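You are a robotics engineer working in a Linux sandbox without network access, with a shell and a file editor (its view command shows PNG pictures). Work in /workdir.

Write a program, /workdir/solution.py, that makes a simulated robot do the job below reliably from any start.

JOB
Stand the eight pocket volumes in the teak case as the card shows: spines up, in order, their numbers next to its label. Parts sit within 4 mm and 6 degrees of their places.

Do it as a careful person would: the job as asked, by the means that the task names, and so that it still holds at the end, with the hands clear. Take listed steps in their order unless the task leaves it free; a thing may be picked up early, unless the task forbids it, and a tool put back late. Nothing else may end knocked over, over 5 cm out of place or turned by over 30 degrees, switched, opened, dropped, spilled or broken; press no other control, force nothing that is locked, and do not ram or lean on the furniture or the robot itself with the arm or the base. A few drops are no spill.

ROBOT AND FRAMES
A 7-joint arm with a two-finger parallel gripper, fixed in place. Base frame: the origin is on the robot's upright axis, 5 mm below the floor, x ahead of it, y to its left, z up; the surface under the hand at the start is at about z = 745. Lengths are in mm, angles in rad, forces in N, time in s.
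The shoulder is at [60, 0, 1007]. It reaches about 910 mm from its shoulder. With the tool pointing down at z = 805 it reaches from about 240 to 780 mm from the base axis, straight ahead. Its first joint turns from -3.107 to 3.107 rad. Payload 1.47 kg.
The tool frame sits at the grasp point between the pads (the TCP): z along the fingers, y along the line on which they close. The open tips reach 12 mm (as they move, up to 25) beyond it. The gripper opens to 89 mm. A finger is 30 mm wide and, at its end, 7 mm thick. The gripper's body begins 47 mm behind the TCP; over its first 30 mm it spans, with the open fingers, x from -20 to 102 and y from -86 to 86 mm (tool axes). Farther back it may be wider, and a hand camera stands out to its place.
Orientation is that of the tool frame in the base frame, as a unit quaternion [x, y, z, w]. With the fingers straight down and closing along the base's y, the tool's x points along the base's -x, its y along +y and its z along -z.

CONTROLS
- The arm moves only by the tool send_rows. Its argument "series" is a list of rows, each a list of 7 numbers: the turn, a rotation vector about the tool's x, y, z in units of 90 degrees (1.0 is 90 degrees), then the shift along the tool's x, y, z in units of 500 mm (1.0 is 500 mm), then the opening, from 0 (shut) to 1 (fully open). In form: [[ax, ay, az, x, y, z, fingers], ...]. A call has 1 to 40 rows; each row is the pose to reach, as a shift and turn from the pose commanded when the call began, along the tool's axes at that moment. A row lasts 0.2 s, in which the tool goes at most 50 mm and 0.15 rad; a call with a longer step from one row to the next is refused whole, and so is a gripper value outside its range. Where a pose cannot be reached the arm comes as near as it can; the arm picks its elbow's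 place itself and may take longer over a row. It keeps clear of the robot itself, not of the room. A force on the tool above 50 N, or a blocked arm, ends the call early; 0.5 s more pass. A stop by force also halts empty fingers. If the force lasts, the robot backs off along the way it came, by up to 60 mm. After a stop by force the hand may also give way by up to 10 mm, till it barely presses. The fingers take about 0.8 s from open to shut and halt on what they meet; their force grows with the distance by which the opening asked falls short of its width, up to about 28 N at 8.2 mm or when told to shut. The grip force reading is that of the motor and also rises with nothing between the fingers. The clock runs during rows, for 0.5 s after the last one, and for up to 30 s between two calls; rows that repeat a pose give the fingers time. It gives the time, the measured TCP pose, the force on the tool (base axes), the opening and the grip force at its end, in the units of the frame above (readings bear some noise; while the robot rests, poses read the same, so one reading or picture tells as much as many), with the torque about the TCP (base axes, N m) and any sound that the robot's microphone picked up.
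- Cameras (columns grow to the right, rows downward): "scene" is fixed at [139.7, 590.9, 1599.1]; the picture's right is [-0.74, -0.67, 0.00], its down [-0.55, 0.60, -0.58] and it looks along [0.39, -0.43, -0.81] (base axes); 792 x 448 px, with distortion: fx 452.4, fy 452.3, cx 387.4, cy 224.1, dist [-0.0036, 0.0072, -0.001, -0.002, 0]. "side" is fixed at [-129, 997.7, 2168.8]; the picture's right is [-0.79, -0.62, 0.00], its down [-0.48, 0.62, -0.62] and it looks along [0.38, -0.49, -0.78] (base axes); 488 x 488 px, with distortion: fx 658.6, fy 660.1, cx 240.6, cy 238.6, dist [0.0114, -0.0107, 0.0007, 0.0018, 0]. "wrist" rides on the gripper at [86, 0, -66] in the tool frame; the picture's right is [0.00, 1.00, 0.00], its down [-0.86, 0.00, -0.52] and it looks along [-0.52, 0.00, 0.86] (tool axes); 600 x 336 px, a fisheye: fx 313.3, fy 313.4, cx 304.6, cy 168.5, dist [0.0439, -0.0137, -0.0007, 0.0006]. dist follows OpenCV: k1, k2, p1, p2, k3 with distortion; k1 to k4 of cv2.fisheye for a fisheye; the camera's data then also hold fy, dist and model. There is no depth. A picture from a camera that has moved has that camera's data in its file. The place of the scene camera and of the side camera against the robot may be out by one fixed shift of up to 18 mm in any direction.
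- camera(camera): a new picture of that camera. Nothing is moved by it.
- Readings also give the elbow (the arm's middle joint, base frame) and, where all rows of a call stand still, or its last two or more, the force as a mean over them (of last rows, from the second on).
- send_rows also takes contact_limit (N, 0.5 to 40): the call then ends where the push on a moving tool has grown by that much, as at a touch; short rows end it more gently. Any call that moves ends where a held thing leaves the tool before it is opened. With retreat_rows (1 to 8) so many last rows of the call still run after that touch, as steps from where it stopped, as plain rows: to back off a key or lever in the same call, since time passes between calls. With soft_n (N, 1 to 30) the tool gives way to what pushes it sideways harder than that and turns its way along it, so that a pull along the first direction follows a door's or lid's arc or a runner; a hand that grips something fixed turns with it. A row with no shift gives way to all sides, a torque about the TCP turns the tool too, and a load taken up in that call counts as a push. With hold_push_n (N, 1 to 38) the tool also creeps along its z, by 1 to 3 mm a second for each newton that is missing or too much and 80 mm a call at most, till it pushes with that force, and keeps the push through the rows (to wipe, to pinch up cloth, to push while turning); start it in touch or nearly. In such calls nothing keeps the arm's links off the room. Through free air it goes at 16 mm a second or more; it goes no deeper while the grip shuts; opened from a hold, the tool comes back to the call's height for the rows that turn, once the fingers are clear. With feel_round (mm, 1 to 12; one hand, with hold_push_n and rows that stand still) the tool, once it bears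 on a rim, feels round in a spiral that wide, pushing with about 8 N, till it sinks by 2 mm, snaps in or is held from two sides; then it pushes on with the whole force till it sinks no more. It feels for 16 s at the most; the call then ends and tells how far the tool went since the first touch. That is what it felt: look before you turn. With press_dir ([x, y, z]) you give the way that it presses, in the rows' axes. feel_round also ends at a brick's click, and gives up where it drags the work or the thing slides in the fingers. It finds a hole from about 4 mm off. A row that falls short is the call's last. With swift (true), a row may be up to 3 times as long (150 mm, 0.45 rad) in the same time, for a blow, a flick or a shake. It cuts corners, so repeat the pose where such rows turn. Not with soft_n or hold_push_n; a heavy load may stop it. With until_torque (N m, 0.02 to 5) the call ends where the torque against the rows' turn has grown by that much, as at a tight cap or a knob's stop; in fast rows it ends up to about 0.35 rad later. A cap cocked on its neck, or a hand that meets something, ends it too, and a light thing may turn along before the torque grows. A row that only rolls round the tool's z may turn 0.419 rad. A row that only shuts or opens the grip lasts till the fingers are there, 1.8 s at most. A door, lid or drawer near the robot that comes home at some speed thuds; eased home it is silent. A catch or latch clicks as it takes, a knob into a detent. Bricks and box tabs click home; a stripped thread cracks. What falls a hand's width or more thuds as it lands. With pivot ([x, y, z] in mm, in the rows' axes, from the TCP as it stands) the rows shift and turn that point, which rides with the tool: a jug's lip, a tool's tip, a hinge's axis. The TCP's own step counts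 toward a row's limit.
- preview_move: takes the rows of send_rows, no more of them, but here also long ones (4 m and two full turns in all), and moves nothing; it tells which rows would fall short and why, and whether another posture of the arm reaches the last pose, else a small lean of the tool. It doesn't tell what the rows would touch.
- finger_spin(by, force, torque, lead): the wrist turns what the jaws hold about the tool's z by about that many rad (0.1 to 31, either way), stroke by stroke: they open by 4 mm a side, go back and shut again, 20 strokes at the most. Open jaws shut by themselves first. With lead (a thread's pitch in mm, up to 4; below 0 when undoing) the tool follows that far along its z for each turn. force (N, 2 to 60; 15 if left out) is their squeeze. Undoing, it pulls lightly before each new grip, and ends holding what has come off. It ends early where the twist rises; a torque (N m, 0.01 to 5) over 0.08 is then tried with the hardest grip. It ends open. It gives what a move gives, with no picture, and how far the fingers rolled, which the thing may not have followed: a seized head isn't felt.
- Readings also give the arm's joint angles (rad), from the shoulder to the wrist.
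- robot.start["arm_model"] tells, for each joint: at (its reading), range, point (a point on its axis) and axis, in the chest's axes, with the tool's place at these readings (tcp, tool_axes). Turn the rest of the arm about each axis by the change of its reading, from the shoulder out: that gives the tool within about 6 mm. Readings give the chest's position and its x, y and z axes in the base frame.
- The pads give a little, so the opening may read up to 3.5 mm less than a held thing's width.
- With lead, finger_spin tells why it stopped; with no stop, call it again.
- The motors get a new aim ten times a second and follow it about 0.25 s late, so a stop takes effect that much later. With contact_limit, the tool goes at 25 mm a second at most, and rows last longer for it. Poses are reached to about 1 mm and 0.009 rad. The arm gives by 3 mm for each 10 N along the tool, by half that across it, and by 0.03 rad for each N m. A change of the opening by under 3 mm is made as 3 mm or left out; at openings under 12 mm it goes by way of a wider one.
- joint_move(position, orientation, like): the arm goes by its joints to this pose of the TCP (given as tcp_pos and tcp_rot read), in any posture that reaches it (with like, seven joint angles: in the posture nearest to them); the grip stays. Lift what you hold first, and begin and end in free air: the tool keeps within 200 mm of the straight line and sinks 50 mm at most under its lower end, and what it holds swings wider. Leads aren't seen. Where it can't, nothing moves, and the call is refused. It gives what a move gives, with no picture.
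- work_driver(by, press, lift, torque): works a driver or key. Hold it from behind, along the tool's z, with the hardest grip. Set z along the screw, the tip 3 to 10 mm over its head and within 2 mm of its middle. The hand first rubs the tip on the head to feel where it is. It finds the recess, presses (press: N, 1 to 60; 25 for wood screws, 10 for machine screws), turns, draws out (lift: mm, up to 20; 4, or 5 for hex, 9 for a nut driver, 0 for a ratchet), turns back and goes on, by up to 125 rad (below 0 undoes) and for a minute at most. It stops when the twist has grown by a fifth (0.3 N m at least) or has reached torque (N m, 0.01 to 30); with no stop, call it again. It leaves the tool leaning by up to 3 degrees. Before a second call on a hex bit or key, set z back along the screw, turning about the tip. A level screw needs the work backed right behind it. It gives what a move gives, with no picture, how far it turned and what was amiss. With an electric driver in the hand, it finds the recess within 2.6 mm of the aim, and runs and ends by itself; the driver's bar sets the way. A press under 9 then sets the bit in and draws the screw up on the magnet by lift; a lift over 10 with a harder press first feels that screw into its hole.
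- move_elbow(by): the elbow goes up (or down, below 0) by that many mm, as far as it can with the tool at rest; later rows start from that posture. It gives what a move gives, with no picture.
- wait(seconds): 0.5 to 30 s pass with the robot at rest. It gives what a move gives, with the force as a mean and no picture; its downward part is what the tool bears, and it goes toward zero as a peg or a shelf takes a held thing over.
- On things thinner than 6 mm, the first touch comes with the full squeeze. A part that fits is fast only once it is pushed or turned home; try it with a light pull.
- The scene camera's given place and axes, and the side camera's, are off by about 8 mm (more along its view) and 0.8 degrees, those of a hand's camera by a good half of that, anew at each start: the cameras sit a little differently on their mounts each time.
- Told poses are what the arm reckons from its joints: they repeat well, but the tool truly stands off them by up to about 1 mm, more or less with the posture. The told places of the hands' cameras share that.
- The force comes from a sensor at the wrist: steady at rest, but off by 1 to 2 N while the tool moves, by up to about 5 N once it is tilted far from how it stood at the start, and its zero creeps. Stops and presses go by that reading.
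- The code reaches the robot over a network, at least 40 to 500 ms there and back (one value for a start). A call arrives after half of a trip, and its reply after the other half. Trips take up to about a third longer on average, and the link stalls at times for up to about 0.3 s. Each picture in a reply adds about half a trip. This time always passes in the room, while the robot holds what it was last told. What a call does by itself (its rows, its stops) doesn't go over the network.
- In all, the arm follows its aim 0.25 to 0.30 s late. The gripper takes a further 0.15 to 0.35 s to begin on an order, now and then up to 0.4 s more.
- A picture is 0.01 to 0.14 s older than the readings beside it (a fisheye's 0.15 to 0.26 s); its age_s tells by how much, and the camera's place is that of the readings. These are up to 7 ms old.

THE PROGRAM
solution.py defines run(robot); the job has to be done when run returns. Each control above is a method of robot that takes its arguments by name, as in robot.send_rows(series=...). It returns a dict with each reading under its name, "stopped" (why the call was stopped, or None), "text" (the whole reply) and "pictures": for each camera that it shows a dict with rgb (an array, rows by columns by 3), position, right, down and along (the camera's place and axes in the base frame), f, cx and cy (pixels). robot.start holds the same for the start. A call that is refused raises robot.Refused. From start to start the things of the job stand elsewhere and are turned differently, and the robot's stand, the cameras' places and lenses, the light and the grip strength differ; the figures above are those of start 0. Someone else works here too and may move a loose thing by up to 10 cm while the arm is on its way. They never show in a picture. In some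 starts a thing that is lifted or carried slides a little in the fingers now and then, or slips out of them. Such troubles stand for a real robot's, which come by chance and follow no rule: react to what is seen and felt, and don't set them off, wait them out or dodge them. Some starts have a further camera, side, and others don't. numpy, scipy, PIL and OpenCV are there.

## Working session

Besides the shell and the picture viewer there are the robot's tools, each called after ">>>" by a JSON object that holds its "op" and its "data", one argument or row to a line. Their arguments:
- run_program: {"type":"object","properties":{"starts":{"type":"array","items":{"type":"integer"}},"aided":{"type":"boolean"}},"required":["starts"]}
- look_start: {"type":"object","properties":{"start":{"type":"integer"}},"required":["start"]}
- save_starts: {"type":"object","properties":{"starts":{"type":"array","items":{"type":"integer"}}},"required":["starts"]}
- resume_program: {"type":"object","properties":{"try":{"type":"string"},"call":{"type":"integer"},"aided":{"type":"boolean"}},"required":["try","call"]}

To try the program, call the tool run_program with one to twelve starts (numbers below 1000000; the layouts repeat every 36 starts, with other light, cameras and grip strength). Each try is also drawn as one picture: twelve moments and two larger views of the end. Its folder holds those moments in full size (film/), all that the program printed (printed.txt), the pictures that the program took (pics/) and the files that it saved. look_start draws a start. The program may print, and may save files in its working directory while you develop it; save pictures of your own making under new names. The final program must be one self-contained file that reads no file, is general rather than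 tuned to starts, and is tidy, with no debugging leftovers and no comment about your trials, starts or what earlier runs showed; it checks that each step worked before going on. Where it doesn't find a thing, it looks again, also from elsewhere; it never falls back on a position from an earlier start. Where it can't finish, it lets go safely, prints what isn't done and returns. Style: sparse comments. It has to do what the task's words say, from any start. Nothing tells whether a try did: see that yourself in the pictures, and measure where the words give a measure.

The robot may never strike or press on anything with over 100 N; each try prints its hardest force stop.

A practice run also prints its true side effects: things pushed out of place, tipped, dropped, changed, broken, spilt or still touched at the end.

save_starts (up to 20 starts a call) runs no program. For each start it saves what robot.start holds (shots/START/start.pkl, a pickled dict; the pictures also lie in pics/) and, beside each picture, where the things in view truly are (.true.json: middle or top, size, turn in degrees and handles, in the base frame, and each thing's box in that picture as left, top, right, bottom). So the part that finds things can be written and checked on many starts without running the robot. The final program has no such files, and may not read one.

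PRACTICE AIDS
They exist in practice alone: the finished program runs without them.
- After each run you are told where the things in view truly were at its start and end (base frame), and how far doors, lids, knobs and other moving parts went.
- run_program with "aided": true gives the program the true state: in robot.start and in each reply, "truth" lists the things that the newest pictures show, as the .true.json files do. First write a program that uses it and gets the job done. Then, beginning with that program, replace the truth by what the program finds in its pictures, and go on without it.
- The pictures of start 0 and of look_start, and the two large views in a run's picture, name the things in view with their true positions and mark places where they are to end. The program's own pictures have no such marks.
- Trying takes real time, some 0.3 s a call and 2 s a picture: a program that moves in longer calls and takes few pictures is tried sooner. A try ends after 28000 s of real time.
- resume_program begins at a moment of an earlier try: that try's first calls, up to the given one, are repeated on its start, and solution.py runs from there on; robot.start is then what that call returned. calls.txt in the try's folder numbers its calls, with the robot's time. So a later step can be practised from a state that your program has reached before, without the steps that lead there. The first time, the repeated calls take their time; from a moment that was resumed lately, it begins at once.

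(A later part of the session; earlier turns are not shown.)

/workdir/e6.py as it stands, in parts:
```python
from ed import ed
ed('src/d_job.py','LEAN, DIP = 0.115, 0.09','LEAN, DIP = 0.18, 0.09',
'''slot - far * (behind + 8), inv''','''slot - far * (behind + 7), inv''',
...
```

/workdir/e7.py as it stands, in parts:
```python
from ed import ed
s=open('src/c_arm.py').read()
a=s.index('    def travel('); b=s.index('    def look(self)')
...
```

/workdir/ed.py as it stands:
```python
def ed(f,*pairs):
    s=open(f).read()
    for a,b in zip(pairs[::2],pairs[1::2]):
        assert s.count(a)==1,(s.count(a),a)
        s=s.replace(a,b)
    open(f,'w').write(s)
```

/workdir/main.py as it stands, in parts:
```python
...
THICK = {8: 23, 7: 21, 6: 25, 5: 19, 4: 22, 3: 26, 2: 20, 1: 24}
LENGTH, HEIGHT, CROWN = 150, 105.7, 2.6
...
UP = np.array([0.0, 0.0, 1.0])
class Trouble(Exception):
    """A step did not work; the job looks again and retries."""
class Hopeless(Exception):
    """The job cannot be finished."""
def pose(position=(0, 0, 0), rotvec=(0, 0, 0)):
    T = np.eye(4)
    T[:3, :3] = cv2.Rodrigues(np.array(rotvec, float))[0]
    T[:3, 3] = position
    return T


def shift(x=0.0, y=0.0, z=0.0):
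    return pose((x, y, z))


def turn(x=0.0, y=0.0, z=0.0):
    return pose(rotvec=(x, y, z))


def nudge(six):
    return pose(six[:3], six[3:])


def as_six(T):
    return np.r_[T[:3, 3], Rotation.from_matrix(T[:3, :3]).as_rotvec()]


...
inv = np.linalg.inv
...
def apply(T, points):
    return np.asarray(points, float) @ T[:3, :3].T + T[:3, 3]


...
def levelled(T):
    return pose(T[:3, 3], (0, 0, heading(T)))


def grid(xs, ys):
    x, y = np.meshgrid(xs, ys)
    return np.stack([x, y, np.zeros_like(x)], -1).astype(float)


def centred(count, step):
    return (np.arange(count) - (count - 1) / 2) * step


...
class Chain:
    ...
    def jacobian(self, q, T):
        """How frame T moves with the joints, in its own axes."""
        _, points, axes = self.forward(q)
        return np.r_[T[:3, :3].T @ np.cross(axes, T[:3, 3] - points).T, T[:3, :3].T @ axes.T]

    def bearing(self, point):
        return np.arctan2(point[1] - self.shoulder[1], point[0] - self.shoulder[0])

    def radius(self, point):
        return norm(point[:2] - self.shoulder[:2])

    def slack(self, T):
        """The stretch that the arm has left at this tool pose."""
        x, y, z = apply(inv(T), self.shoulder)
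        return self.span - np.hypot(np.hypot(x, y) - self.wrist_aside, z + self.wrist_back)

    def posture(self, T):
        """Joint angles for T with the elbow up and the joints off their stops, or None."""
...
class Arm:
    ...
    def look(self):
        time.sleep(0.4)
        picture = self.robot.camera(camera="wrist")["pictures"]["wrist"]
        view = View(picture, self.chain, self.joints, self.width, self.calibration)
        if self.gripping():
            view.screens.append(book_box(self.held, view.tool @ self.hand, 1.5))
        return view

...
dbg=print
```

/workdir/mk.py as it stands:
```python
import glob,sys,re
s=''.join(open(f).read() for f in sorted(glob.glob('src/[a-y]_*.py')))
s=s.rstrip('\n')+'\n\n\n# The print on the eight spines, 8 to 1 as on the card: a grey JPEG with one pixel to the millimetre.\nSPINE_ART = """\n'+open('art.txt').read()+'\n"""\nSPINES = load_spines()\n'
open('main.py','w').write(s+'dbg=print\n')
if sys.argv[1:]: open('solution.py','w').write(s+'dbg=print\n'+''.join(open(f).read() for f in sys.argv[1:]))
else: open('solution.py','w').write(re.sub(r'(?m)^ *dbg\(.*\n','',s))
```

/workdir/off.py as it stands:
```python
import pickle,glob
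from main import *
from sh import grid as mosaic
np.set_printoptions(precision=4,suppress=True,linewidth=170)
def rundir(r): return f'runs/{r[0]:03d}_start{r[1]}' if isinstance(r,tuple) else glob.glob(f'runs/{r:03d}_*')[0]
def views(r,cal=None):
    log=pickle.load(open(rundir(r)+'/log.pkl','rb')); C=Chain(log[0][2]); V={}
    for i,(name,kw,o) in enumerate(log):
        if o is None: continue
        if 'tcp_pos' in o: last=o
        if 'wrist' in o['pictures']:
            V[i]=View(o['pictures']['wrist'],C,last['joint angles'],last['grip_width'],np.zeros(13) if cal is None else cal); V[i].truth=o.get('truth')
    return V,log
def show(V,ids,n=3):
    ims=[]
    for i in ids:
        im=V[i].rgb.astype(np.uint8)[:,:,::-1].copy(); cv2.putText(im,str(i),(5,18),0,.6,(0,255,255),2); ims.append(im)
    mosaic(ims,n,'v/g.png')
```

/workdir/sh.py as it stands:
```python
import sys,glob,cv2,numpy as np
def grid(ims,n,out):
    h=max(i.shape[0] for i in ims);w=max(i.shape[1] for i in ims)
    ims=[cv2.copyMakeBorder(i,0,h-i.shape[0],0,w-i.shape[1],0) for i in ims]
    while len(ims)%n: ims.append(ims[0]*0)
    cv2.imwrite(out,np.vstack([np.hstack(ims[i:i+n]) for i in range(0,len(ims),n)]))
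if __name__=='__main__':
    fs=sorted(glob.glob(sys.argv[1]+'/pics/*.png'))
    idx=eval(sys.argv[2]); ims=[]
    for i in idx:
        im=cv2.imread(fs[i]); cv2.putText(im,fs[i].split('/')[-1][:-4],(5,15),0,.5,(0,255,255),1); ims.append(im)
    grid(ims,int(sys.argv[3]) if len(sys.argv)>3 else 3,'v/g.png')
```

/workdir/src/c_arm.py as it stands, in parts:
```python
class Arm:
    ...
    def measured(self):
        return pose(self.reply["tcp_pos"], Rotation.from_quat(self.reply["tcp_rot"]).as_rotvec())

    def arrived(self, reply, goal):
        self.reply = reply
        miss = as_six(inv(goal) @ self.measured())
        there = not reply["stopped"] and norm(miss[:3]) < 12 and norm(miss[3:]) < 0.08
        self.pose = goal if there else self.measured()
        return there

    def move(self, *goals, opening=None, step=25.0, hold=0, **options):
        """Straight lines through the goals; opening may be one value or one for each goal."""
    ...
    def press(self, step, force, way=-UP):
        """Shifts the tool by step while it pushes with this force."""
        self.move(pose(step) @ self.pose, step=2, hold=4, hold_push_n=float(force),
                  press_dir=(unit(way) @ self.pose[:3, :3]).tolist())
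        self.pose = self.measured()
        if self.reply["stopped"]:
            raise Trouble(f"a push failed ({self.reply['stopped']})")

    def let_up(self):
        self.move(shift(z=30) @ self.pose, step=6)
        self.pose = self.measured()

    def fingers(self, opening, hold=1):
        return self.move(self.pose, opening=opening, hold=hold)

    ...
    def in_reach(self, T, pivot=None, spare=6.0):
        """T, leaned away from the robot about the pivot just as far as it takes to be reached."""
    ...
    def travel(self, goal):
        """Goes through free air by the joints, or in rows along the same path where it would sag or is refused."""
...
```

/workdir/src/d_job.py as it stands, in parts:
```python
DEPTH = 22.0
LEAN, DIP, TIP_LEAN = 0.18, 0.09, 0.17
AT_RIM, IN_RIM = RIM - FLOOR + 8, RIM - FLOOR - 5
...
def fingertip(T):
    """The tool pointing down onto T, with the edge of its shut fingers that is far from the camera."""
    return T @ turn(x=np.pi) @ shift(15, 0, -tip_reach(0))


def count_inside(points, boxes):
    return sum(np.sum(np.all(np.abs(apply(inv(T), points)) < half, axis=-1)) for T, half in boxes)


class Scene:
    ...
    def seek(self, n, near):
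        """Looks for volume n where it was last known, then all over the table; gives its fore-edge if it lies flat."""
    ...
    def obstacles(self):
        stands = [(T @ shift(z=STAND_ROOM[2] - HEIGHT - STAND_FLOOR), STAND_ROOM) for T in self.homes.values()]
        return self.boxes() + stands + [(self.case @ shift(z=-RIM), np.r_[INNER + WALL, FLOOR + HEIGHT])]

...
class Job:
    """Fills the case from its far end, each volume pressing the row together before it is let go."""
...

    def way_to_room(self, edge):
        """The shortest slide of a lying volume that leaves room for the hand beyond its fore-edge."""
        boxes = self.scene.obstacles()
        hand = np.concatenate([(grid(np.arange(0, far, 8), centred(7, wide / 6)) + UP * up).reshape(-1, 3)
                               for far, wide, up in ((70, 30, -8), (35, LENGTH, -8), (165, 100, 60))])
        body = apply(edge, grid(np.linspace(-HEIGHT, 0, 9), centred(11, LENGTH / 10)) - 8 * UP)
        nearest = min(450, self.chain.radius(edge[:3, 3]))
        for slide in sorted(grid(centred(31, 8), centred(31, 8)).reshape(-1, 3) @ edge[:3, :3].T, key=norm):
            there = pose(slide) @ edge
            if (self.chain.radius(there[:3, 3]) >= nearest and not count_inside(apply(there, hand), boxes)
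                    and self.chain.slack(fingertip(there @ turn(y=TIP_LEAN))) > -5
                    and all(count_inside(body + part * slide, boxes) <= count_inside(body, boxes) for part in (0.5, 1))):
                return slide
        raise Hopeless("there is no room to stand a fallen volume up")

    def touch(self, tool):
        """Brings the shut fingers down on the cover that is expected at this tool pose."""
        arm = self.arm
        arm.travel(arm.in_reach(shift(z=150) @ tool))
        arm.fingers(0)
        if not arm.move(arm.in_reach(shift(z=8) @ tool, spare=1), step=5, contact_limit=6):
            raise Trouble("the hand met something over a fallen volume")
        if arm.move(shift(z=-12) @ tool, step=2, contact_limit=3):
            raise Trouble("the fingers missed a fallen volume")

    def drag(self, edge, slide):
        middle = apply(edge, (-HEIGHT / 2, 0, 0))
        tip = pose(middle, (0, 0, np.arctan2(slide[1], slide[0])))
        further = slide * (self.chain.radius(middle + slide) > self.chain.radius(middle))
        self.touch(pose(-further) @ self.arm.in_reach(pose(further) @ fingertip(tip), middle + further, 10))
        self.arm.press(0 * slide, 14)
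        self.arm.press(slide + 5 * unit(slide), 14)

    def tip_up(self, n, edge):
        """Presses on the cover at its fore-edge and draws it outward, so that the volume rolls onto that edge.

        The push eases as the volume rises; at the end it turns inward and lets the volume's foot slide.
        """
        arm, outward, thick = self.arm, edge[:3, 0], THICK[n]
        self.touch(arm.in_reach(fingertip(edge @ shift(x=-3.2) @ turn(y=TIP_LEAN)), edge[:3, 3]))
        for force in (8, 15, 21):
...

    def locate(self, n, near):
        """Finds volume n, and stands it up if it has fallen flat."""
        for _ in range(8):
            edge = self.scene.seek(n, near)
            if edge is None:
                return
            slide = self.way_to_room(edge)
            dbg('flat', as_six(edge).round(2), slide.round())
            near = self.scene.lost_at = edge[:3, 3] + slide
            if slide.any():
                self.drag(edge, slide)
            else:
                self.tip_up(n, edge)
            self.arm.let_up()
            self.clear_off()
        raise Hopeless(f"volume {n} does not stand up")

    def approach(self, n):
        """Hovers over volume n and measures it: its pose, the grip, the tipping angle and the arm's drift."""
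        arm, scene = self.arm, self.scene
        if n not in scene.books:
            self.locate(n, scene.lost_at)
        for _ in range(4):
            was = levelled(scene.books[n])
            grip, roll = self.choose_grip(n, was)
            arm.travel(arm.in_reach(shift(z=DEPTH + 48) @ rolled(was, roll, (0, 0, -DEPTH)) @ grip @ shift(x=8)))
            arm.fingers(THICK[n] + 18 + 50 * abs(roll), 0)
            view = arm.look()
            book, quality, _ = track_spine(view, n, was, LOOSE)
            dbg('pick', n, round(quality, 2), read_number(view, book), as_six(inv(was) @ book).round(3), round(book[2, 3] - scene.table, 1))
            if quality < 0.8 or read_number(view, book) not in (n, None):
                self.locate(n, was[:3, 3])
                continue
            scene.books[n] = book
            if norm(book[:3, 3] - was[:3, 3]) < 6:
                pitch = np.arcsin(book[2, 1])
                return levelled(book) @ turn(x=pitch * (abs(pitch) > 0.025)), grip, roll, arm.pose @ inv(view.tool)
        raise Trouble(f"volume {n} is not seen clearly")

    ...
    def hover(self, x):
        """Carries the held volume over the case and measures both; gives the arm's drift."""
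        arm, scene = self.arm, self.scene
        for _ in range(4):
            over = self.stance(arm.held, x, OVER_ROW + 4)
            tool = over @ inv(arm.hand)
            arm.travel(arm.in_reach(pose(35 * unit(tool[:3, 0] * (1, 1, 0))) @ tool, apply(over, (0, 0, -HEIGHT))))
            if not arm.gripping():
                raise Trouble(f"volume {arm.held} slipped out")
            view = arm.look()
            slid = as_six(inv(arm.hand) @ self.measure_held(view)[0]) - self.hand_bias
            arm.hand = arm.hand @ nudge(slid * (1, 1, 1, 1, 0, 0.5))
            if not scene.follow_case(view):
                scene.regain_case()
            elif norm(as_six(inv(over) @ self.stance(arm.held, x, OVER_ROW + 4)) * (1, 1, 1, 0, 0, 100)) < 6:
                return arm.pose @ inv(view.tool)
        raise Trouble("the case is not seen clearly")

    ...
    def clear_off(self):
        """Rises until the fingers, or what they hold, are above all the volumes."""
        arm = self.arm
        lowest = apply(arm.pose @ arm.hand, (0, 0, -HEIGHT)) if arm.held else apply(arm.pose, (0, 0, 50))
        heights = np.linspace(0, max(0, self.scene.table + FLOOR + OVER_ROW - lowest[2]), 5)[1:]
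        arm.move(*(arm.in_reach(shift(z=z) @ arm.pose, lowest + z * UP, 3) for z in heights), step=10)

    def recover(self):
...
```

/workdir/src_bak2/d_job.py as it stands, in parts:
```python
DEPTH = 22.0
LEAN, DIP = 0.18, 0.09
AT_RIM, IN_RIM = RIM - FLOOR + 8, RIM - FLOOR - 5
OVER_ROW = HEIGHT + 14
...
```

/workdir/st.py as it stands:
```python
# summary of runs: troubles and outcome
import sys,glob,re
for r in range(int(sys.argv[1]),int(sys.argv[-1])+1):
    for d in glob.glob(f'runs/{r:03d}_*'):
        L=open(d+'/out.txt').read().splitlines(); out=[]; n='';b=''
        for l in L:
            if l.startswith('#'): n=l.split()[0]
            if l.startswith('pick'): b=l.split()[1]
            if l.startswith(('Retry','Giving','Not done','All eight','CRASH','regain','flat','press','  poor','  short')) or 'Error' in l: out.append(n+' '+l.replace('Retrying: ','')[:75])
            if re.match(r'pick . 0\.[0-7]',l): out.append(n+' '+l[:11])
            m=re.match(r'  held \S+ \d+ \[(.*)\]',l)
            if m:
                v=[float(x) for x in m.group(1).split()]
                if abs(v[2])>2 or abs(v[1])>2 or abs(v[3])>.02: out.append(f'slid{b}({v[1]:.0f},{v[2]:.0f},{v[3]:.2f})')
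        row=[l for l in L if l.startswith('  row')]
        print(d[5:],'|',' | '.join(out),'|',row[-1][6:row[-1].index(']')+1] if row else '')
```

```bash
cd /workdir && python3 st.py 29
```

```text
029_start11 | #63 flat [ 54.79 701.01 766.52   0.     0.    -1.17] [-25.  59.   0.] | #76 flat [ 30.62 766.81 766.52   0.     0.    -1.14] [0. 0. 0.] | #111 flat [ 28.29 774.31 766.52   0.     0.    -1.15] [0. 0. 0.] | #145 flat [ 26.05 780.98 766.52   0.     0.    -1.17] [0. 0. 0.] | #158 a push failed (stopped in row 5: the force on the tool passed its limit at  | #164 flat [ 25.92 783.81 766.52   0.     0.    -1.16] [0. 0. 0.] | #185 flat [ 25.45 787.24 766.52   0.     0.    -1.16] [-7. -3.  0.] | #198 flat [ 14.25 785.4  766.52   0.     0.    -1.14] [-7. -3.  0.] | #211 flat [  2.   782.9  766.52   0.     0.    -1.13] [-7. -3.  0.] | #224 flat [ -8.37 779.77 766.52   0.     0.    -1.11] [0. 0. 0.] | #237 a push failed (stopped in row 3: the force on the tool passed its limit at  | #243 flat [ -9.17 783.23 766.52   0.     0.    -1.11] [ 4. -7.  0.] | #246 the hand met something over a fallen volume | #252 flat [ -8.87 783.31 766.52   0.     0.    -1.11] [-7. -4.  0.] | #265 flat [-22.14 781.1  766.52   0.     0.    -1.1 ] [-7. -4.  0.] | #278 flat [-33.35 778.83 766.52   0.     0.    -1.1 ] [0. 0. 0.] | #300 flat [-34.39 781.53 766.52   0.     0.    -1.09] [-7. -4.  0.] | #313 flat [-44.61 778.32 766.52   0.     0.    -1.08] [0. 0. 0.] | #334 flat [-45.08 781.86 766.52   0.     0.    -1.08] [ 4. -7.  0.] | #337 the hand met something over a fallen volume | #343 flat [-45.12 782.15 766.52   0.     0.    -1.08] [ 4. -7.  0.] | #346 the hand met something over a fallen volume | #352 flat [-44.98 782.01 766.52   0.     0.    -1.08] [ 4. -7.  0.] | #355 the hand met something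 over a fallen volume | #361 flat [-45.2  782.14 766.52   0.     0.    -1.08] [ 4. -7.  0.] | #364 the hand met something over a fallen volume | #370 flat [-45.15 782.06 766.52   0.     0.    -1.08] [ 4. -7.  0.] | #373 the hand met something over a fallen volume | #379 flat [-44.99 782.   766.52   0.     0.    -1.08] [ 4. -7.  0.] | #382 the hand met something over a fallen volume | #388 flat [-45.25 782.5  766.52   0.     0.    -1.08] [ 4. -7.  0.] | #391 the hand met something over a fallen volume | #397 flat [-45.21 782.39 766.52   0.     0.    -1.08] [ 4. -7.  0.] | #400 the hand met something over a fallen volume | #406 flat [-45.28 782.7  766.52   0.     0.    -1.08] [ 4. -7.  0.] | #409 the hand met something over a fallen volume | #409 Giving up: too many steps failed | #411 Not done: volumes [3, 4, 5, 6, 7, 8] are not in place. | [0.9, 0.7]
029_start47 | #48 volume 2 did not come up | #81 flat [ 51.21 701.66 765.35   0.     0.    -1.17] [-25.  59.   0.] | #94 flat [ 23.87 765.09 765.35   0.     0.    -1.21] [0. 0. 0.] | slid7(-0,-5,0.01) | slid8(-0,-5,-0.00) | #249 All eight volumes stand in the case. | [-0.5, -0.6, -0.5, -0.7, -0.1, -0.2, -0.3, -2.0]
```

```bash
cd /workdir && f(){ grep -E '^  tip|^flat' $1 | awk '/flat/{printf "\nFLAT "} /tip/{ if ($2>0.1) {$1=""; $4=sprintf("%.0f",$4); printf "%s |", $0}}' | tr -s ' ' | grep '|'; }; f runs/029_start11/out.txt; echo; f runs/029_start47/out.txt; grep -E '^#(15[2-9]|23[4-7]) ' runs/029_start11/out.txt | cut -c1-90
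```

```text
FLAT 0.13 -0.02 21 [-4.1 0.1 20.7] | 0.2 -0.03 21 [-2.2 -0.5 21.5] | 0.3 -0.05 21 [-0.6 -0.9 20.8] | 0.32 -0.05 19 [-0.7 -0.3 19. ] | 0.36 -0.07 18 [ 0. -0.7 17.8] | 0.39 -0.07 17 [ 0.4 -0.4 16.6] | 0.48 -0.11 16 [ 2.2 -1. 15.5] | 0.44 -0.09 14 [ 0.7 -0.1 13.9] | 0.49 -0.11 15 [ 1.9 -1.1 14.5] | 0.54 -0.14 14 [ 2.3 -0.4 14.1] | 0.55 -0.15 12 [ 1.2 0.5 11.9] | 0.61 -0.19 12 [ 2.8 -0.1 11.7] | 0.7 -0.26 11 [ 4.3 -0.5 10.1] | 0.75 -0.43 10 [1. 0.5 3.5] |
FLAT 0.12 -0.03 21 [-4.4 -1.1 21.7] | 0.23 -0.03 21 [-1.9 -0.9 21. ] | 0.28 -0.05 20 [-1.3 -1.2 20.4] | 0.3 -0.05 19 [-1.4 -0.2 19.1] | 0.36 -0.07 18 [-0.3 -0.9 18.2] | 0.36 -0.07 17 [-0.6 -0.7 17.5] | 0.46 -0.11 17 [ 1.3 -1.1 16.9] | 0.48 -0.12 14 [ 1.7 -0.2 14.7] | 0.56 -0.16 14 [ 2.7 -0.6 14.1] | 0.61 -0.18 12 [ 2.5 -0.3 11.7] | 0.64 -0.2 11 [ 2.3 -0.6 10.7] | 0.68 -0.23 11 [ 3.2 -0.4 10.5] | 0.73 -0.69 10 [-0.7 0.5 -0.1] |
FLAT 0.41 -0.72 21 [ 3.4 -1.7 16.6] |
FLAT 0.43 -0.73 21 [ 5.5 -1.5 19.3] |
FLAT 0.44 -0.72 21 [ 7.6 -1.9 18.5] |

FLAT 0.18 -0.02 21 [-2.1 -0.2 20.8] | 0.22 -0.03 21 [-1.9 -1.4 20.8] | 0.22 -0.03 21 [-2. -1.7 20.8] | 0.28 -0.03 20 [-2.3 -0.4 20.1] | 0.32 -0.05 19 [-1.6 -0.3 18.6] | 0.3 -0.05 18 [-1.9 -1.1 18. ] | 0.39 -0.05 18 [ 0.2 -0.4 18.2] | 0.39 -0.05 16 [-0.2 -0.3 16.1] | 0.45 -0.07 16 [ 0.9 -1.4 16.7] | 0.45 -0.07 15 [ 0.4 -0.1 14.7] | 0.51 -0.09 15 [ 1.8 -1.2 15. ] | 0.58 -0.14 13 [ 1.8 0.1 12. ] | 0.57 -0.13 12 [ 1.7 -1. 11.9] | 0.57 -0.13 12 [ 1.6 -0.7 11.9] | 0.69 -0.19 12 [ 4.1 -1.4 11.8] | 0.7 -0.2 10 [3.1 0.2 9.9] | 0.78 -0.27 10 [4.1 0.1 8.6] | 0.78 -0.71 10 [ 1.5 -0. 0.8] |
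#152 send t347.3 [32.3,768.0,786.8] F[0.1,-7.8,19.9] T[0.04,0.23,0.04] g0.0/22.1 
#153 send t349.0 [32.3,767.9,786.8] F[-0.2,-6.2,20.4] T[0.06,0.2,0.05] g0.0/21.9 
#154 send t350.7 [32.3,767.8,786.7] F[-0.4,-4.1,20.6] T[0.1,0.25,0.05] g0.0/22.4 
#155 send t352.4 [32.3,767.8,786.6] F[-0.7,-1.5,20.8] T[0.17,0.23,0.03] g0.0/22.2 
#156 send t354.1 [32.1,767.7,786.3] F[-2.1,3.5,19.9] T[0.25,0.26,0.01] g0.0/22.4 
#157 send t355.7 [32.1,767.7,786.3] F[-2.2,5.4,20.1] T[0.31,0.3,0.01] g0.0/21.9 
#158 send t357.4 [35.8,757.0,767.7] F[-1.4,3.7,20.7] T[-0.2,0.04,0.04] g0.0/23.0 stopped i
#159 send t362.1 [35.7,756.4,929.1] F[0.5,0.7,-0.1] T[-0.11,0.09,0.0] g0.0/22.8  stops so 
#234 send t536.0 [-0.9,767.4,786.5] F[-0.6,0.6,20.3] T[0.21,0.36,0.07] g0.0/21.4  stops so
#235 send t537.7 [-0.9,767.3,786.4] F[-0.7,2.7,20.6] T[0.33,0.34,0.06] g0.0/22.1  stops so
#236 send t539.4 [-0.9,767.3,786.4] F[-1.8,4.5,20.5] T[0.34,0.38,0.03] g0.0/22.6  stops so
#237 send t540.5 [3.0,758.0,767.7] F[7.6,-42.8,88.6] T[-0.14,0.06,0.03] g0.0/21.2 stopped 
```

```bash
cd /workdir && python3 - <<'EOF'
from ed import ed
ed('src/c_arm.py','''    def arrived(self''','''    def drift(self):
        """What turns a pose in the calibrated pictures into the pose to command, in the present posture."""
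        T = self.measured()
        return self.pose @ inv(T @ nudge(self.chain.jacobian(self.joints, T) @ self.calibration[6:]))

    def arrived(self''')
s=open('src/d_job.py').read()
a=s.index('    def way_to_room'); b=s.index('    def locate(')
s=s[:a]+'''    def way_to_room(self, edge):
        """The shortest slide of a lying volume that leaves room for the hand beyond its fore-edge."""
        boxes = self.scene.obstacles()
        body = apply(edge, grid(np.linspace(-HEIGHT, 0, 9), centred(11, LENGTH / 10)) - 8 * UP)
        nearest = min(450, self.chain.radius(edge[:3, 3]))
        for slide in sorted(grid(centred(61, 5), centred(31, 10)).reshape(-1, 3) @ edge[:3, :3].T, key=norm):
            there, spare = pose(slide) @ edge, 4 * slide.any()
            hand = [grid(np.linspace(0, far + spare, 20), centred(7, (wide + spare) / 3)) + up * UP
                    for far, wide, up in ((60, 15, -8), (32, LENGTH / 2, -8), (152, 42, 60))]
            if (self.chain.radius(there[:3, 3]) >= nearest and not count_inside(apply(there, hand), boxes)
                    and self.chain.slack(fingertip(there @ turn(y=TIP_LEAN))) > 1 + spare
                    and all(count_inside(body + part * slide, boxes) <= count_inside(body, boxes) for part in (0.5, 1))):
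                return slide
        raise Hopeless("there is no room to stand a fallen volume up")

    def touch(self, tool):
        """Brings the shut fingers down on the cover that is expected at this tool pose."""
        arm = self.arm
        arm.travel(arm.in_reach(shift(z=150) @ tool))
        arm.fingers(0)
        path = [arm.in_reach(shift(z=z) @ tool, spare=1) for z in (110, 70, 30, 7)]
        if not arm.move(*path, step=5, contact_limit=6):
            raise Trouble("the hand met something over a fallen volume")
        tool = arm.drift() @ tool
        if arm.move(shift(z=4) @ tool, shift(z=-12) @ tool, step=2, contact_limit=3):
            raise Trouble("the fingers missed a fallen volume")

    def drag(self, edge, slide):
        arm, middle = self.arm, apply(edge, (-HEIGHT / 2, 0, 0))
        further = max((0 * slide, slide), key=lambda part: self.chain.radius(middle + part))
        camera = grid(np.arange(0, 150, 10), centred(5, 25)) + 60 * UP
        tips = [pose(middle, (0, 0, self.chain.bearing(middle) + swing)) for swing in (0, -0.8, 0.8, -1.6, 1.6, -2.6, 2.6)]
        tip = min(tips, key=lambda T: count_inside([apply(T, camera), apply(T, camera) + slide], self.scene.obstacles()))
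        self.touch(pose(-further) @ arm.in_reach(pose(further) @ fingertip(tip), middle + further, 10))
        arm.press(0 * slide, 12)
        goal = arm.pose[:3, 3] + slide
        for _ in range(2):
            arm.press((goal - arm.pose[:3, 3]) * (1, 1, 0), 12)

    def tip_up(self, n, edge):
        """Presses on the cover at its fore-edge and draws it outward, so that the volume rolls onto that edge.

        The push eases as the volume rises; at the end it turns inward and lets the volume's foot slide.
        """
        arm, outward, thick = self.arm, edge[:3, 0], THICK[n]
        self.touch(fingertip(edge @ shift(x=-TIP_BITE) @ turn(y=TIP_LEAN)))
        for force in (8, 14, 19):
            arm.press(0.2 * arm.force * (1, 1, 0), force)
        start = arm.pose
        for _ in range(45):
            out, _, up = (arm.pose - start)[:3, 3] @ edge[:3, :3] / thick
            dbg('  tip', round(out, 2), round(up, 2), force, (arm.force @ edge[:3, :3]).round(1))
            if up < -0.35 or out > 0.9:
                break
            enough = np.interp(out, (0.3, 0.45, 0.58, 0.72), (19, 16, 12.5, 10.5))
            step = (1.3 if arm.force @ outward > -2 and out < 0.1 else 0.8) * (force < enough + 1)
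            force = max(enough, force - 3)
            arm.press(step * outward, force, -UP - 0.5 * outward * (out > 0.6))
        arm.move(pose(-(UP + 0.8 * outward) * np.clip(thick * (1 + up) - 6.5, 0, 8)) @ arm.pose, step=0.7)

'''+s[b:]
s=s.replace('LEAN, DIP, TIP_LEAN = 0.18, 0.09, 0.17','LEAN, DIP = 0.18, 0.09\nTIP_LEAN, TIP_BITE = 0.16, 4.0')
s=s.replace('grip, roll, arm.pose @ inv(view.tool)','grip, roll, arm.drift()').replace('return arm.pose @ inv(view.tool)','return arm.drift()')
open('src/d_job.py','w').write(s)
EOF
cat > x3.py <<'EOF'

def _run(robot):
    global TIP_BITE
    job=Job(robot); arm,scene=job.arm,job.scene
    job.step(); near=scene.lost_at
    for TIP_BITE in (4,5,3,6,4,5,3,4):
        try:
            for k in range(4):
                edge=scene.seek(3,near)
                if edge is None:
                    B=levelled(scene.books.pop(3)); B=B@turn(z=np.pi*(B[1,0]>0)); P=lambda x,z: arm.in_reach(fingertip(B@shift(x,0,z)),apply(B,(x,0,z)))
                    arm.travel(P(25,50)); arm.fingers(0); arm.move(P(25,-20),P(0,-20),P(-22,-20),P(0,50),step=6)
                    continue
                slide=job.way_to_room(edge); print('flat',as_six(edge)[[0,1,5]].round(2),slide.round())
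                near=edge[:3,3]+slide
                if slide.any(): job.drag(edge,slide)
                else: job.tip_up(3,edge)
                arm.let_up(); job.clear_off()
                if not slide.any():
                    print('RESULT',TIP_BITE,scene.seek(3,near) is None); break
        except Trouble as e:
            print('RESULT',TIP_BITE,e); job.recover()
EOF
cat > tp.py <<'EOF'
import sys,glob,re,numpy as np
for d in sorted(glob.glob(f'runs/{int(sys.argv[1]):03d}_*')):
    print(d); T=[]
    for l in open(d+'/out.txt'):
        if l.startswith('flat'): print('  ',re.sub(r' +',' ',l.strip()),end='')
        if l.startswith('  tip'): T.append([float(x) for x in re.findall(r'-?[\d.]+',l)])
        if l.startswith(('RESULT','CRASH')) or 'Hopeless' in l:
            s=''
            if len(T)>1:
                o,u=T[-2][:2]; ds=np.arange(-2,10,.1); t=26
                de=ds[np.argmin(abs(np.hypot(o*t-ds,t+u*t+ds*.16)-np.hypot(t,ds)))]
                s=f'd={de:.1f} '+' '.join(f'({a[0]},{a[1]},F{a[3]},{a[5]})' for a in T[-2:])
            print('\n     ',l.strip()[:70],s); T=[]
EOF
python3 mk.py dbg.py x3.py
```

```text
(no output)
```

>>> {"op": "run_program", "data": {
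  "starts": [11,47],
  "aided": true
}}

```text
start 11: the program ran to its end; ended at 814 s after 383 calls; force stops 0; side effects: none; picture: runs/030_start11/film.png
truly, at the start (base frame, mm): teak book case middle [313.0, 411.0, 781.0], turned 63.0 degrees; pocket volume middle [30.0, 749.0, 754.0], turned 143.0 degrees; pocket volume middle [135.0, 618.0, 802.0], turned 128.0 degrees; pocket volume middle [168.0, 575.0, 802.0], turned -52.0 degrees; pocket volume middle [201.0, 532.0, 802.0], turned -52.0 degrees; pocket volume middle [486.0, 295.0, 802.0], turned -60.0 degrees; pocket volume middle [513.0, 248.0, 802.0], turned 120.0 degrees; pocket volume middle [540.0, 202.0, 802.0], turned -60.0 degrees; pocket volume middle [566.0, 155.0, 802.0], turned -60.0 degrees; sorting stand middle [152.0, 596.0, 760.0], turned -52.0 degrees
truly, at the end (base frame, mm): teak book case middle [313.0, 411.0, 781.0], turned 63.0 degrees; pocket volume middle [-110.0, 810.0, 754.0], turned 117.0 degrees; pocket volume middle [135.0, 618.0, 802.0], turned 128.0 degrees; pocket volume middle [168.0, 575.0, 802.0], turned -52.0 degrees; pocket volume middle [201.0, 532.0, 802.0], turned -52.0 degrees; pocket volume middle [486.0, 295.0, 802.0], turned -60.0 degrees; pocket volume middle [513.0, 248.0, 802.0], turned 120.0 degrees; pocket volume middle [540.0, 202.0, 802.0], turned -60.0 degrees; pocket volume middle [566.0, 155.0, 802.0], turned -60.0 degrees; blue guide board middle [-60.0, 989.0, 794.0], turned -45.0 degrees; green guide board middle [-38.0, 1010.0, 794.0], turned -45.0 degrees; brass drawer rod middle [-325.0, 950.0, 763.0], turned -45.0 degrees; white guide board middle [-17.0, 1031.0, 794.0], turned -45.0 degrees; rod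 cradle middle [-311.0, 936.0, 754.0], turned -45.0 degrees; slotted stand middle [-95.0, 1066.0, 752.0], turned -45.0 degrees; sorting stand middle [152.0, 596.0, 760.0], turned -52.0 degrees

start 47: the program ran to its end; ended at 957 s after 430 calls; force stops 0; side effects: none; picture: runs/030_start47/film.png
truly, at the start (base frame, mm): teak book case middle [313.0, 411.0, 781.0], turned 63.0 degrees; pocket volume middle [30.0, 749.0, 754.0], turned 143.0 degrees; pocket volume middle [135.0, 618.0, 802.0], turned 128.0 degrees; pocket volume middle [168.0, 575.0, 802.0], turned -52.0 degrees; pocket volume middle [201.0, 532.0, 802.0], turned -52.0 degrees; pocket volume middle [486.0, 295.0, 802.0], turned -60.0 degrees; pocket volume middle [513.0, 248.0, 802.0], turned 120.0 degrees; pocket volume middle [540.0, 202.0, 802.0], turned -60.0 degrees; pocket volume middle [566.0, 155.0, 802.0], turned -60.0 degrees; sorting stand middle [152.0, 596.0, 760.0], turned -52.0 degrees
truly, at the end (base frame, mm): teak book case middle [313.0, 411.0, 781.0], turned 63.0 degrees; pocket volume middle [-8.0, 831.0, 754.0], turned 113.0 degrees; pocket volume middle [135.0, 618.0, 802.0], turned 128.0 degrees; pocket volume middle [168.0, 575.0, 802.0], turned -52.0 degrees; pocket volume middle [201.0, 532.0, 802.0], turned -52.0 degrees; pocket volume middle [486.0, 295.0, 802.0], turned -60.0 degrees; pocket volume middle [513.0, 248.0, 802.0], turned 120.0 degrees; pocket volume middle [540.0, 202.0, 802.0], turned -60.0 degrees; pocket volume middle [566.0, 155.0, 802.0], turned -60.0 degrees; blue guide board middle [-60.0, 989.0, 794.0], turned -45.0 degrees; green guide board middle [-38.0, 1010.0, 794.0], turned -45.0 degrees; white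 guide board middle [-17.0, 1031.0, 794.0], turned -45.0 degrees; sorting stand middle [152.0, 596.0, 760.0], turned -52.0 degrees; slotted stand middle [-95.0, 1066.0, 752.0], turned -45.0 degrees; brass drawer rod middle [-325.0, 950.0, 763.0], turned -45.0 degrees; pink guide board middle [-173.0, 1102.0, 794.0], turned -45.0 degrees
```

```bash
cd /workdir && python3 tp.py 30
```

```text
runs/030_start11
   flat [ 51.69 701.26 -1.16] [-31. 47. 0.]   flat [ 23.15 749.88 -1.05] [0. 0. 0.]
      RESULT 4 False d=2.2 (0.8,-0.31,F3.0,7.5) (0.59,-0.86,F5.2,8.6)
   flat [ 18.86 759.19 -1.07] [0. 0. 0.]
      RESULT 5 False d=4.9 (0.83,-0.24,F3.1,9.0) (0.77,-0.82,F-1.1,0.1)
   flat [ 14.88 767.02 -1.07] [0. 0. 0.]
      RESULT 3 False d=3.6 (0.61,-0.13,F1.8,13.0) (0.8,-0.53,F-0.1,1.0)
   flat [ 11.25 776.37 -1.1 ] [ 5. -9. 0.]   flat [ 16.27 767.17 -1.1 ] [0. 0. 0.]
      RESULT 6 False d=5.8 (0.8,-0.19,F1.7,11.0) (0.93,-0.28,F3.6,9.0)
   flat [ 14.78 772.62 -1.14] [0. 0. 0.]
      RESULT 4 the fingers missed a fallen volume 
   flat [-66.66 748.62 -1.14] [0. 0. 0.]
      RESULT 5 True d=5.4 (0.84,-0.23,F3.5,9.2) (0.83,-0.73,F-0.3,0.0)
   flat [-72.14 760.76 -1.14] [0. 0. 0.]
      RESULT 3 True d=3.5 (0.76,-0.23,F4.0,10.8) (0.81,-0.73,F-0.6,-0.2)
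   flat [-76.99 773.14 -1.15] [ -5. -13. 0.]   flat [-84.09 757.92 -1.12] [0. 0. 0.]
      RESULT 4 False d=3.6 (0.75,-0.22,F3.9,9.8) (0.78,-0.79,F-0.2,-0.6)
runs/030_start47
   flat [ 50.75 701.18 -1.17] [-31. 47. 0.]   flat [ 26.13 750.5 -1.07] [0. 0. 0.]
      RESULT 4 False d=3.4 (0.77,-0.24,F3.8,9.1) (0.82,-0.55,F0.1,0.3)
   flat [ 22.12 757.6 -1.08] [0. 0. 0.]
      RESULT 5 False d=4.9 (0.84,-0.25,F4.4,8.8) (0.81,-0.72,F0.2,0.1)
   flat [ 18.07 765.36 -1.09] [0. 0. 0.]
      RESULT 3 True d=3.4 (0.73,-0.21,F4.1,10.0) (0.75,-0.73,F0.3,0.2)
   flat [ 12.96 778.21 -1.11] [ 4. -9. 0.]   flat [ 18.39 767.56 -1.11] [0. 0. 0.]
      RESULT 6 True d=5.0 (0.81,-0.22,F4.7,10.8) (0.86,-0.7,F0.5,-0.2)
   flat [ 12.05 779.57 -1.11] [ 4. -9. 0.]   flat [ 17.2 769.58 -1.11] [0. 0. 0.]
      RESULT 4 False d=4.6 (0.79,-0.22,F4.7,9.3) (0.78,-0.75,F0.4,-0.3)
   flat [ 12.41 779.21 -1.11] [ 4. -9. 0.]   flat [ 17.38 768.64 -1.12] [0. 0. 0.]
      RESULT 5 False d=3.9 (0.8,-0.25,F5.6,9.7) (0.77,-0.73,F0.5,-0.3)
   flat [ 13.1 777.46 -1.14] [ 4. -9. 0.]   flat [ 18.83 766.33 -1.14] [0. 0. 0.]
      RESULT 3 False d=2.1 (0.67,-0.2,F4.7,10.8) (0.8,-0.56,F2.7,2.1)
   flat [ 15.25 774.37 -1.15] [0. 0. 0.]
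      RESULT 4 False d=2.0 (0.73,-0.25,F4.9,9.0) (0.81,-0.6,F0.6,-0.3)
```

```bash
cd /workdir && cat > sim2d.py <<'EOF'
import numpy as np
def sim(S,n=24,seed=0,t=26.,near=False):
    # S rows: th0(deg), f, dx1,dz1, dx2,dz2, dx3,dz3 (cumulative per 0.2 s row), rowtime
    r=np.random.default_rng(seed); m=len(S); U=lambda a,b: np.tile(r.uniform(a,b,n),m)
    S=np.repeat(np.array(S,float),n,0); N=len(S)
    mf,mt,d,M,tau,kz,fr=U(.56,.7),U(.3,.42),U(2.5,6),U(3,7)*1e-3,U(.08,.2),U(.9,1.15)*(1.8 if near else 1),U(.3,1.2)
    th=np.radians(S[:,0]+U(-3,3)); f=S[:,1]+U(-.7,.7); W=3.3*t/26; mb=W/9810; I=mb*(103**2+t*t)/12
    Kxx,Kxz,Kzz=2*kz,(.45 if not near else .1)*kz,1.13*kz
    def axes(th): return -np.cos(th),np.sin(th),np.sin(th),np.cos(th)
    ux,uz,nx,nz=axes(th)
    bx,bz=51.5*ux+t/2*nx,51.5*uz+t/2*nz; fx,fz=d*ux+t*nx,d*uz+t*nz
    Fx=(f*fx+W*bx)/fz; det=Kxx*Kzz-Kxz**2; k=100.
    Fn=Fx*nx+f*nz; Ft=-(Fx*ux+f*uz)
    bz-=(W+f)/k; fz-=(W+f)/k+Fn/k*nz; fx-=Fn/k*nx
    c0x,c0z=fx-(Kzz*Fx-Kxz*f)/det,fz-(Kxx*f-Kxz*Fx)/det
    cx,cz=c0x.copy(),c0z.copy(); sf=Ft.copy(); st=Fx.copy()
    vx,vz,w,gx,gz=[np.zeros(N) for _ in range(5)]; off=np.zeros(N,bool); ok=off.copy(); hit=np.zeros(N); dt=4e-4; wok=np.zeros(N)
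    for i in range(int(1.6/dt)):
        T=i*dt/S[:,8]; a,b,c=np.clip(T,0,1),np.clip(T-1,0,1),np.clip(T-2,0,1)
        cx+=(c0x+a*S[:,2]+b*S[:,4]+c*S[:,6]-cx)*dt/tau; cz+=(c0z+a*S[:,3]+b*S[:,5]+c*S[:,7]-cz)*dt/tau
        ux,uz,nx,nz=axes(th); rx,rz=-(51.5*ux+t/2*nx),-(51.5*uz+t/2*nz)
        pvx,pvz=vx+w*rz,vz-w*rx
        Nt=np.maximum(0,-k*(bz+rz)-.12*pvz)*(bz+rz<0); st=np.clip(st-k*pvx*dt,-mt*Nt,mt*Nt); Tt=np.clip(st-.05*pvx,-mt*Nt,mt*Nt)
        qx,qz=fx-bx,fz-bz; pen=t/2-(qx*nx+qz*nz); off|=(qx*ux+qz*uz<-51.5)&(pen>0)
        ex,ez=gx-(vx+w*qz),gz-(vz-w*qx)
        Fn=np.maximum(0,k*pen-.12*(ex*nx+ez*nz))*(pen>0)*~off*~ok; sv=ex*ux+ez*uz
        sf=np.clip(sf+k*sv*dt,-mf*Fn,mf*Fn); Ft=np.clip(sf+.05*sv,-mf*Fn,mf*Fn)
        Bx,Bz=-Fn*nx+Ft*ux,-Fn*nz+Ft*uz
        live=~ok&(th>-.02)
        vx=(vx+(Bx+Tt)/mb*dt)*live; vz=(vz+(Bz+Nt-W)/mb*dt)*live; w=(w+(qz*Bx-qx*Bz+rz*Tt-rx*Nt)/I*dt)*live
        ax,az=cx-fx-.04*gx,cz-fz-.04*gz
        gx+=(Kxx*ax+Kxz*az-Bx-fr*np.tanh(gx/3))/M*dt; gz+=(Kxz*ax+Kzz*az-Bz-fr*np.tanh(gz/3))/M*dt
        low=(fz<4.8)&(gz<0); hit=np.maximum(hit,-gz*low); gz*=~low
        bx+=vx*dt; bz+=vz*dt; th+=w*dt; fx+=gx*dt; fz+=gz*dt; new=(th>1.45)&~ok; wok+=w*new; ok|=new
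    return ok.reshape(m,n).mean(1),hit.reshape(m,n).max(1),wok.reshape(m,n).max(1)
if __name__=='__main__':
    np.set_printoptions(suppress=True,precision=2,linewidth=150)
    print(sim([(48,10.5,.3,-1,-1,-2,-1,-2,.33),(5,23.5,12,-2,0,0,0,0,.2),(5,23.5,18,-4,0,0,0,0,.2),(35,17,1.3,3,0,-3,0,-3,.33)]))
    r=np.random.default_rng(1); S=[]
    for _ in range(1200):
        th=r.uniform(8,50); f=np.interp(th,(8,20,35,50),(19,19,16,10.5))*r.uniform(.8,1)
        S.append((th,f,r.uniform(-25,35),r.uniform(-10,10),r.uniform(-35,10),r.uniform(-10,20),0,r.uniform(0,10),.2))
    S=np.array(S); p,h,w=sim(S,10)
    for i in np.argsort(-p+h/1000)[:14]: print(S[i].round(),p[i],h[i].round(),w[i].round(1))
EOF
time python3 sim2d.py
```

```text
(array([0.92, 0.88, 0.88, 0.46]), array([ 45.83, 224.57, 245.53,  90.1 ]), array([2.86, 6.82, 7.67, 4.01]))
[20. 17.  7. -2.  8. -1.  0.  6.  0.] 1.0 70.0 4.3
[ 39.  14.  10.  -7. -14.   8.   0.   4.   0.] 1.0 78.0 4.1
[27. 16.  9. -9. -0. 12.  0.  3.  0.] 1.0 89.0 4.4
[ 34.  15.   8.  -9. -16.  14.   0.   7.   0.] 1.0 92.0 4.2
[22. 17. -1. -3.  9. -5.  0.  6.  0.] 1.0 105.0 5.0
[ 21.  18.  14. -10. -12.  19.   0.   3.   0.] 1.0 112.0 5.4
[24. 18. 10. -4.  6.  1.  0.  4.  0.] 1.0 116.0 5.3
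[ 17.  19.  17.  -8. -15.  17.   0.   4.   0.] 1.0 125.0 5.9
[24. 17.  1.  0.  8. -9.  0.  6.  0.] 1.0 126.0 5.4
[ 24.  18.  11.  -7. -29.   8.   0.   8.   0.] 1.0 129.0 5.8
[ 33.  16.  11.  -2. -31.  -6.   0.   5.   0.] 1.0 137.0 5.8
[ 29.  15.  11.  -8. -35.   3.   0.   6.   0.] 1.0 142.0 6.1
[ 26.  16.  11.  -5. -20.  -3.   0.   3.   0.] 1.0 143.0 5.9
[32. 15. 10. -5. -1. -7.  0.  0.  0.] 1.0 144.0 5.7
real	0m4.991s
user	0m5.067s
sys	0m0.019s
```

```bash
cd /workdir && python3 - <<'EOF'
from ed import ed
ed('src/d_job.py','''        arm.move(pose(-(UP + 0.8 * outward)''','''        dbg('LOOK', arm.robot.camera(camera="wrist") and 0)
        arm.move(pose(-(UP + 0.8 * outward)''')
ed('x3.py','(4,5,3,6,4,5,3,4)','(4,5,4,4)','arm.let_up(); job.clear_off()','slide.any() or print("LOOK",arm.look() and 0); arm.let_up(); slide.any() or print("LOOK",arm.look() and 0); job.clear_off()')
EOF
python3 mk.py dbg.py x3.py
```

```text
(no output)
```

>>> {"op": "run_program", "data": {
  "starts": [47],
  "aided": true
}}

```text
start 47: the program ran to its end; ended at 581 s after 257 calls; force stops 0; side effects: none; picture: runs/031_start47/film.png
truly, at the start (base frame, mm): teak book case middle [313.0, 411.0, 781.0], turned 63.0 degrees; pocket volume middle [30.0, 749.0, 754.0], turned 143.0 degrees; pocket volume middle [135.0, 618.0, 802.0], turned 128.0 degrees; pocket volume middle [168.0, 575.0, 802.0], turned -52.0 degrees; pocket volume middle [201.0, 532.0, 802.0], turned -52.0 degrees; pocket volume middle [486.0, 295.0, 802.0], turned -60.0 degrees; pocket volume middle [513.0, 248.0, 802.0], turned 120.0 degrees; pocket volume middle [540.0, 202.0, 802.0], turned -60.0 degrees; pocket volume middle [566.0, 155.0, 802.0], turned -60.0 degrees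; sorting stand middle [152.0, 596.0, 760.0], turned -52.0 degrees
truly, at the end (base frame, mm): teak book case middle [313.0, 411.0, 781.0], turned 63.0 degrees; pocket volume middle [12.0, 762.0, 792.0], turned -60.0 degrees; pocket volume middle [135.0, 618.0, 802.0], turned 128.0 degrees; pocket volume middle [168.0, 575.0, 802.0], turned -52.0 degrees; pocket volume middle [201.0, 532.0, 802.0], turned -52.0 degrees; pocket volume middle [486.0, 295.0, 802.0], turned -60.0 degrees; pocket volume middle [513.0, 248.0, 802.0], turned 120.0 degrees; pocket volume middle [540.0, 202.0, 802.0], turned -60.0 degrees; pocket volume middle [566.0, 155.0, 802.0], turned -60.0 degrees; sorting stand middle [152.0, 596.0, 760.0], turned -52.0 degrees; blue guide board middle [-60.0, 989.0, 794.0], turned -45.0 degrees; green guide board middle [-38.0, 1010.0, 794.0], turned -45.0 degrees; white guide board middle [-17.0, 1031.0, 794.0], turned -45.0 degrees
```

```bash
cd /workdir && python3 tp.py 31 | grep RES; python3 -c "
from off import *
L=open('runs/031_start47/out.txt').read().splitlines()
ids=[int(L[i-1].split()[0][1:]) for i,l in enumerate(L) if l.startswith('LOOK')]
V,log=views(31); show(V,ids,3)
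im=cv2.imread('v/g.png'); cv2.imwrite('v/g.png',cv2.resize(im,None,fx=.55,fy=.55,interpolation=cv2.INTER_AREA))"
```

```text
      RESULT 4 True d=3.5 (0.76,-0.23,F4.9,10.4) (0.82,-0.61,F1.8,1.5)
      RESULT 5 True d=4.6 (0.84,-0.26,F4.9,9.3) (0.84,-0.72,F-0.1,0.3)
      RESULT 4 True d=3.3 (0.8,-0.27,F5.2,9.1) (0.75,-0.8,F0.6,0.0)
      RESULT 4 True d=4.0 (0.74,-0.2,F4.2,10.3) (0.81,-0.72,F1.0,-0.3)
```

View /workdir/v/g.png

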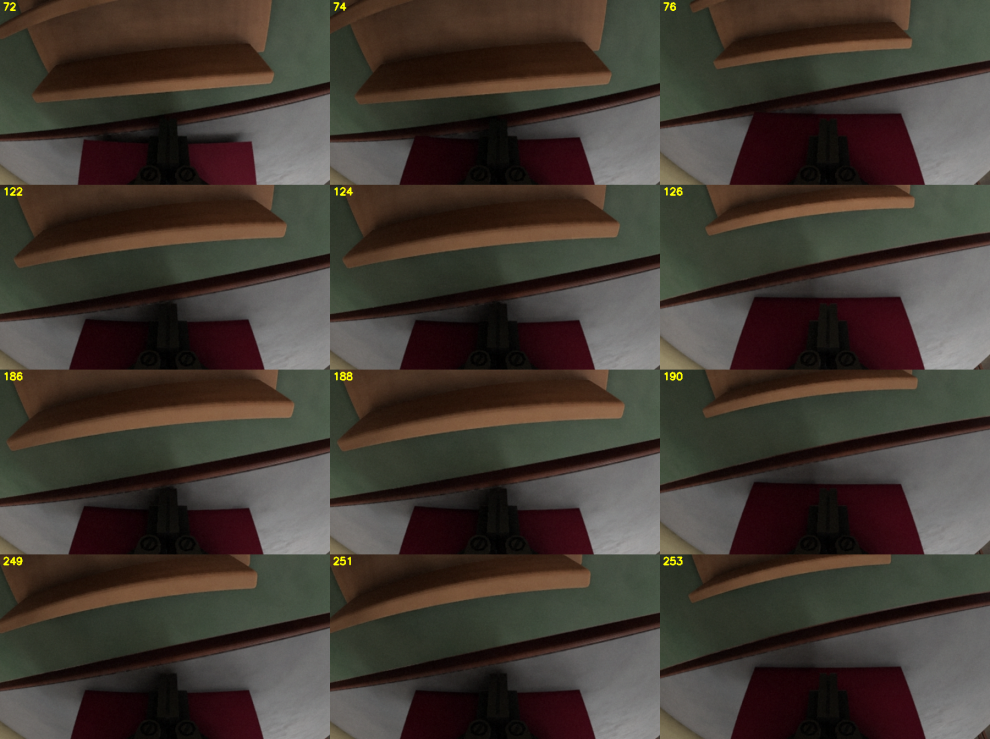

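```bash
cd /workdir && python3 - <<'EOF'
from ed import ed
ed('src/d_job.py','''@ arm.pose, step=0.7)
''','''@ arm.pose, step=0.7, hold=8)
        dbg('LOOK', arm.robot.camera(camera="wrist") and 0)
        arm.let_up(4 * outward)
''','''            arm.press((goal - arm.pose[:3, 3]) * (1, 1, 0), 12)
''','''            arm.press((goal - arm.pose[:3, 3]) * (1, 1, 0), 12)
        arm.let_up()
''','''            self.arm.let_up()
''','')
ed('src/c_arm.py','''    def let_up(self):
        self.move(shift(z=30) @ self.pose, step=6)''','''    def let_up(self, aside=0):
        self.move(pose(20 * UP + aside) @ self.pose, step=4)''')
ed('x3.py','(4,5,4,4)','(4,5,4,5,4)','slide.any() or print("LOOK",arm.look() and 0); arm.let_up(); ','')
EOF
python3 mk.py dbg.py x3.py
```

```text
(no output)
```

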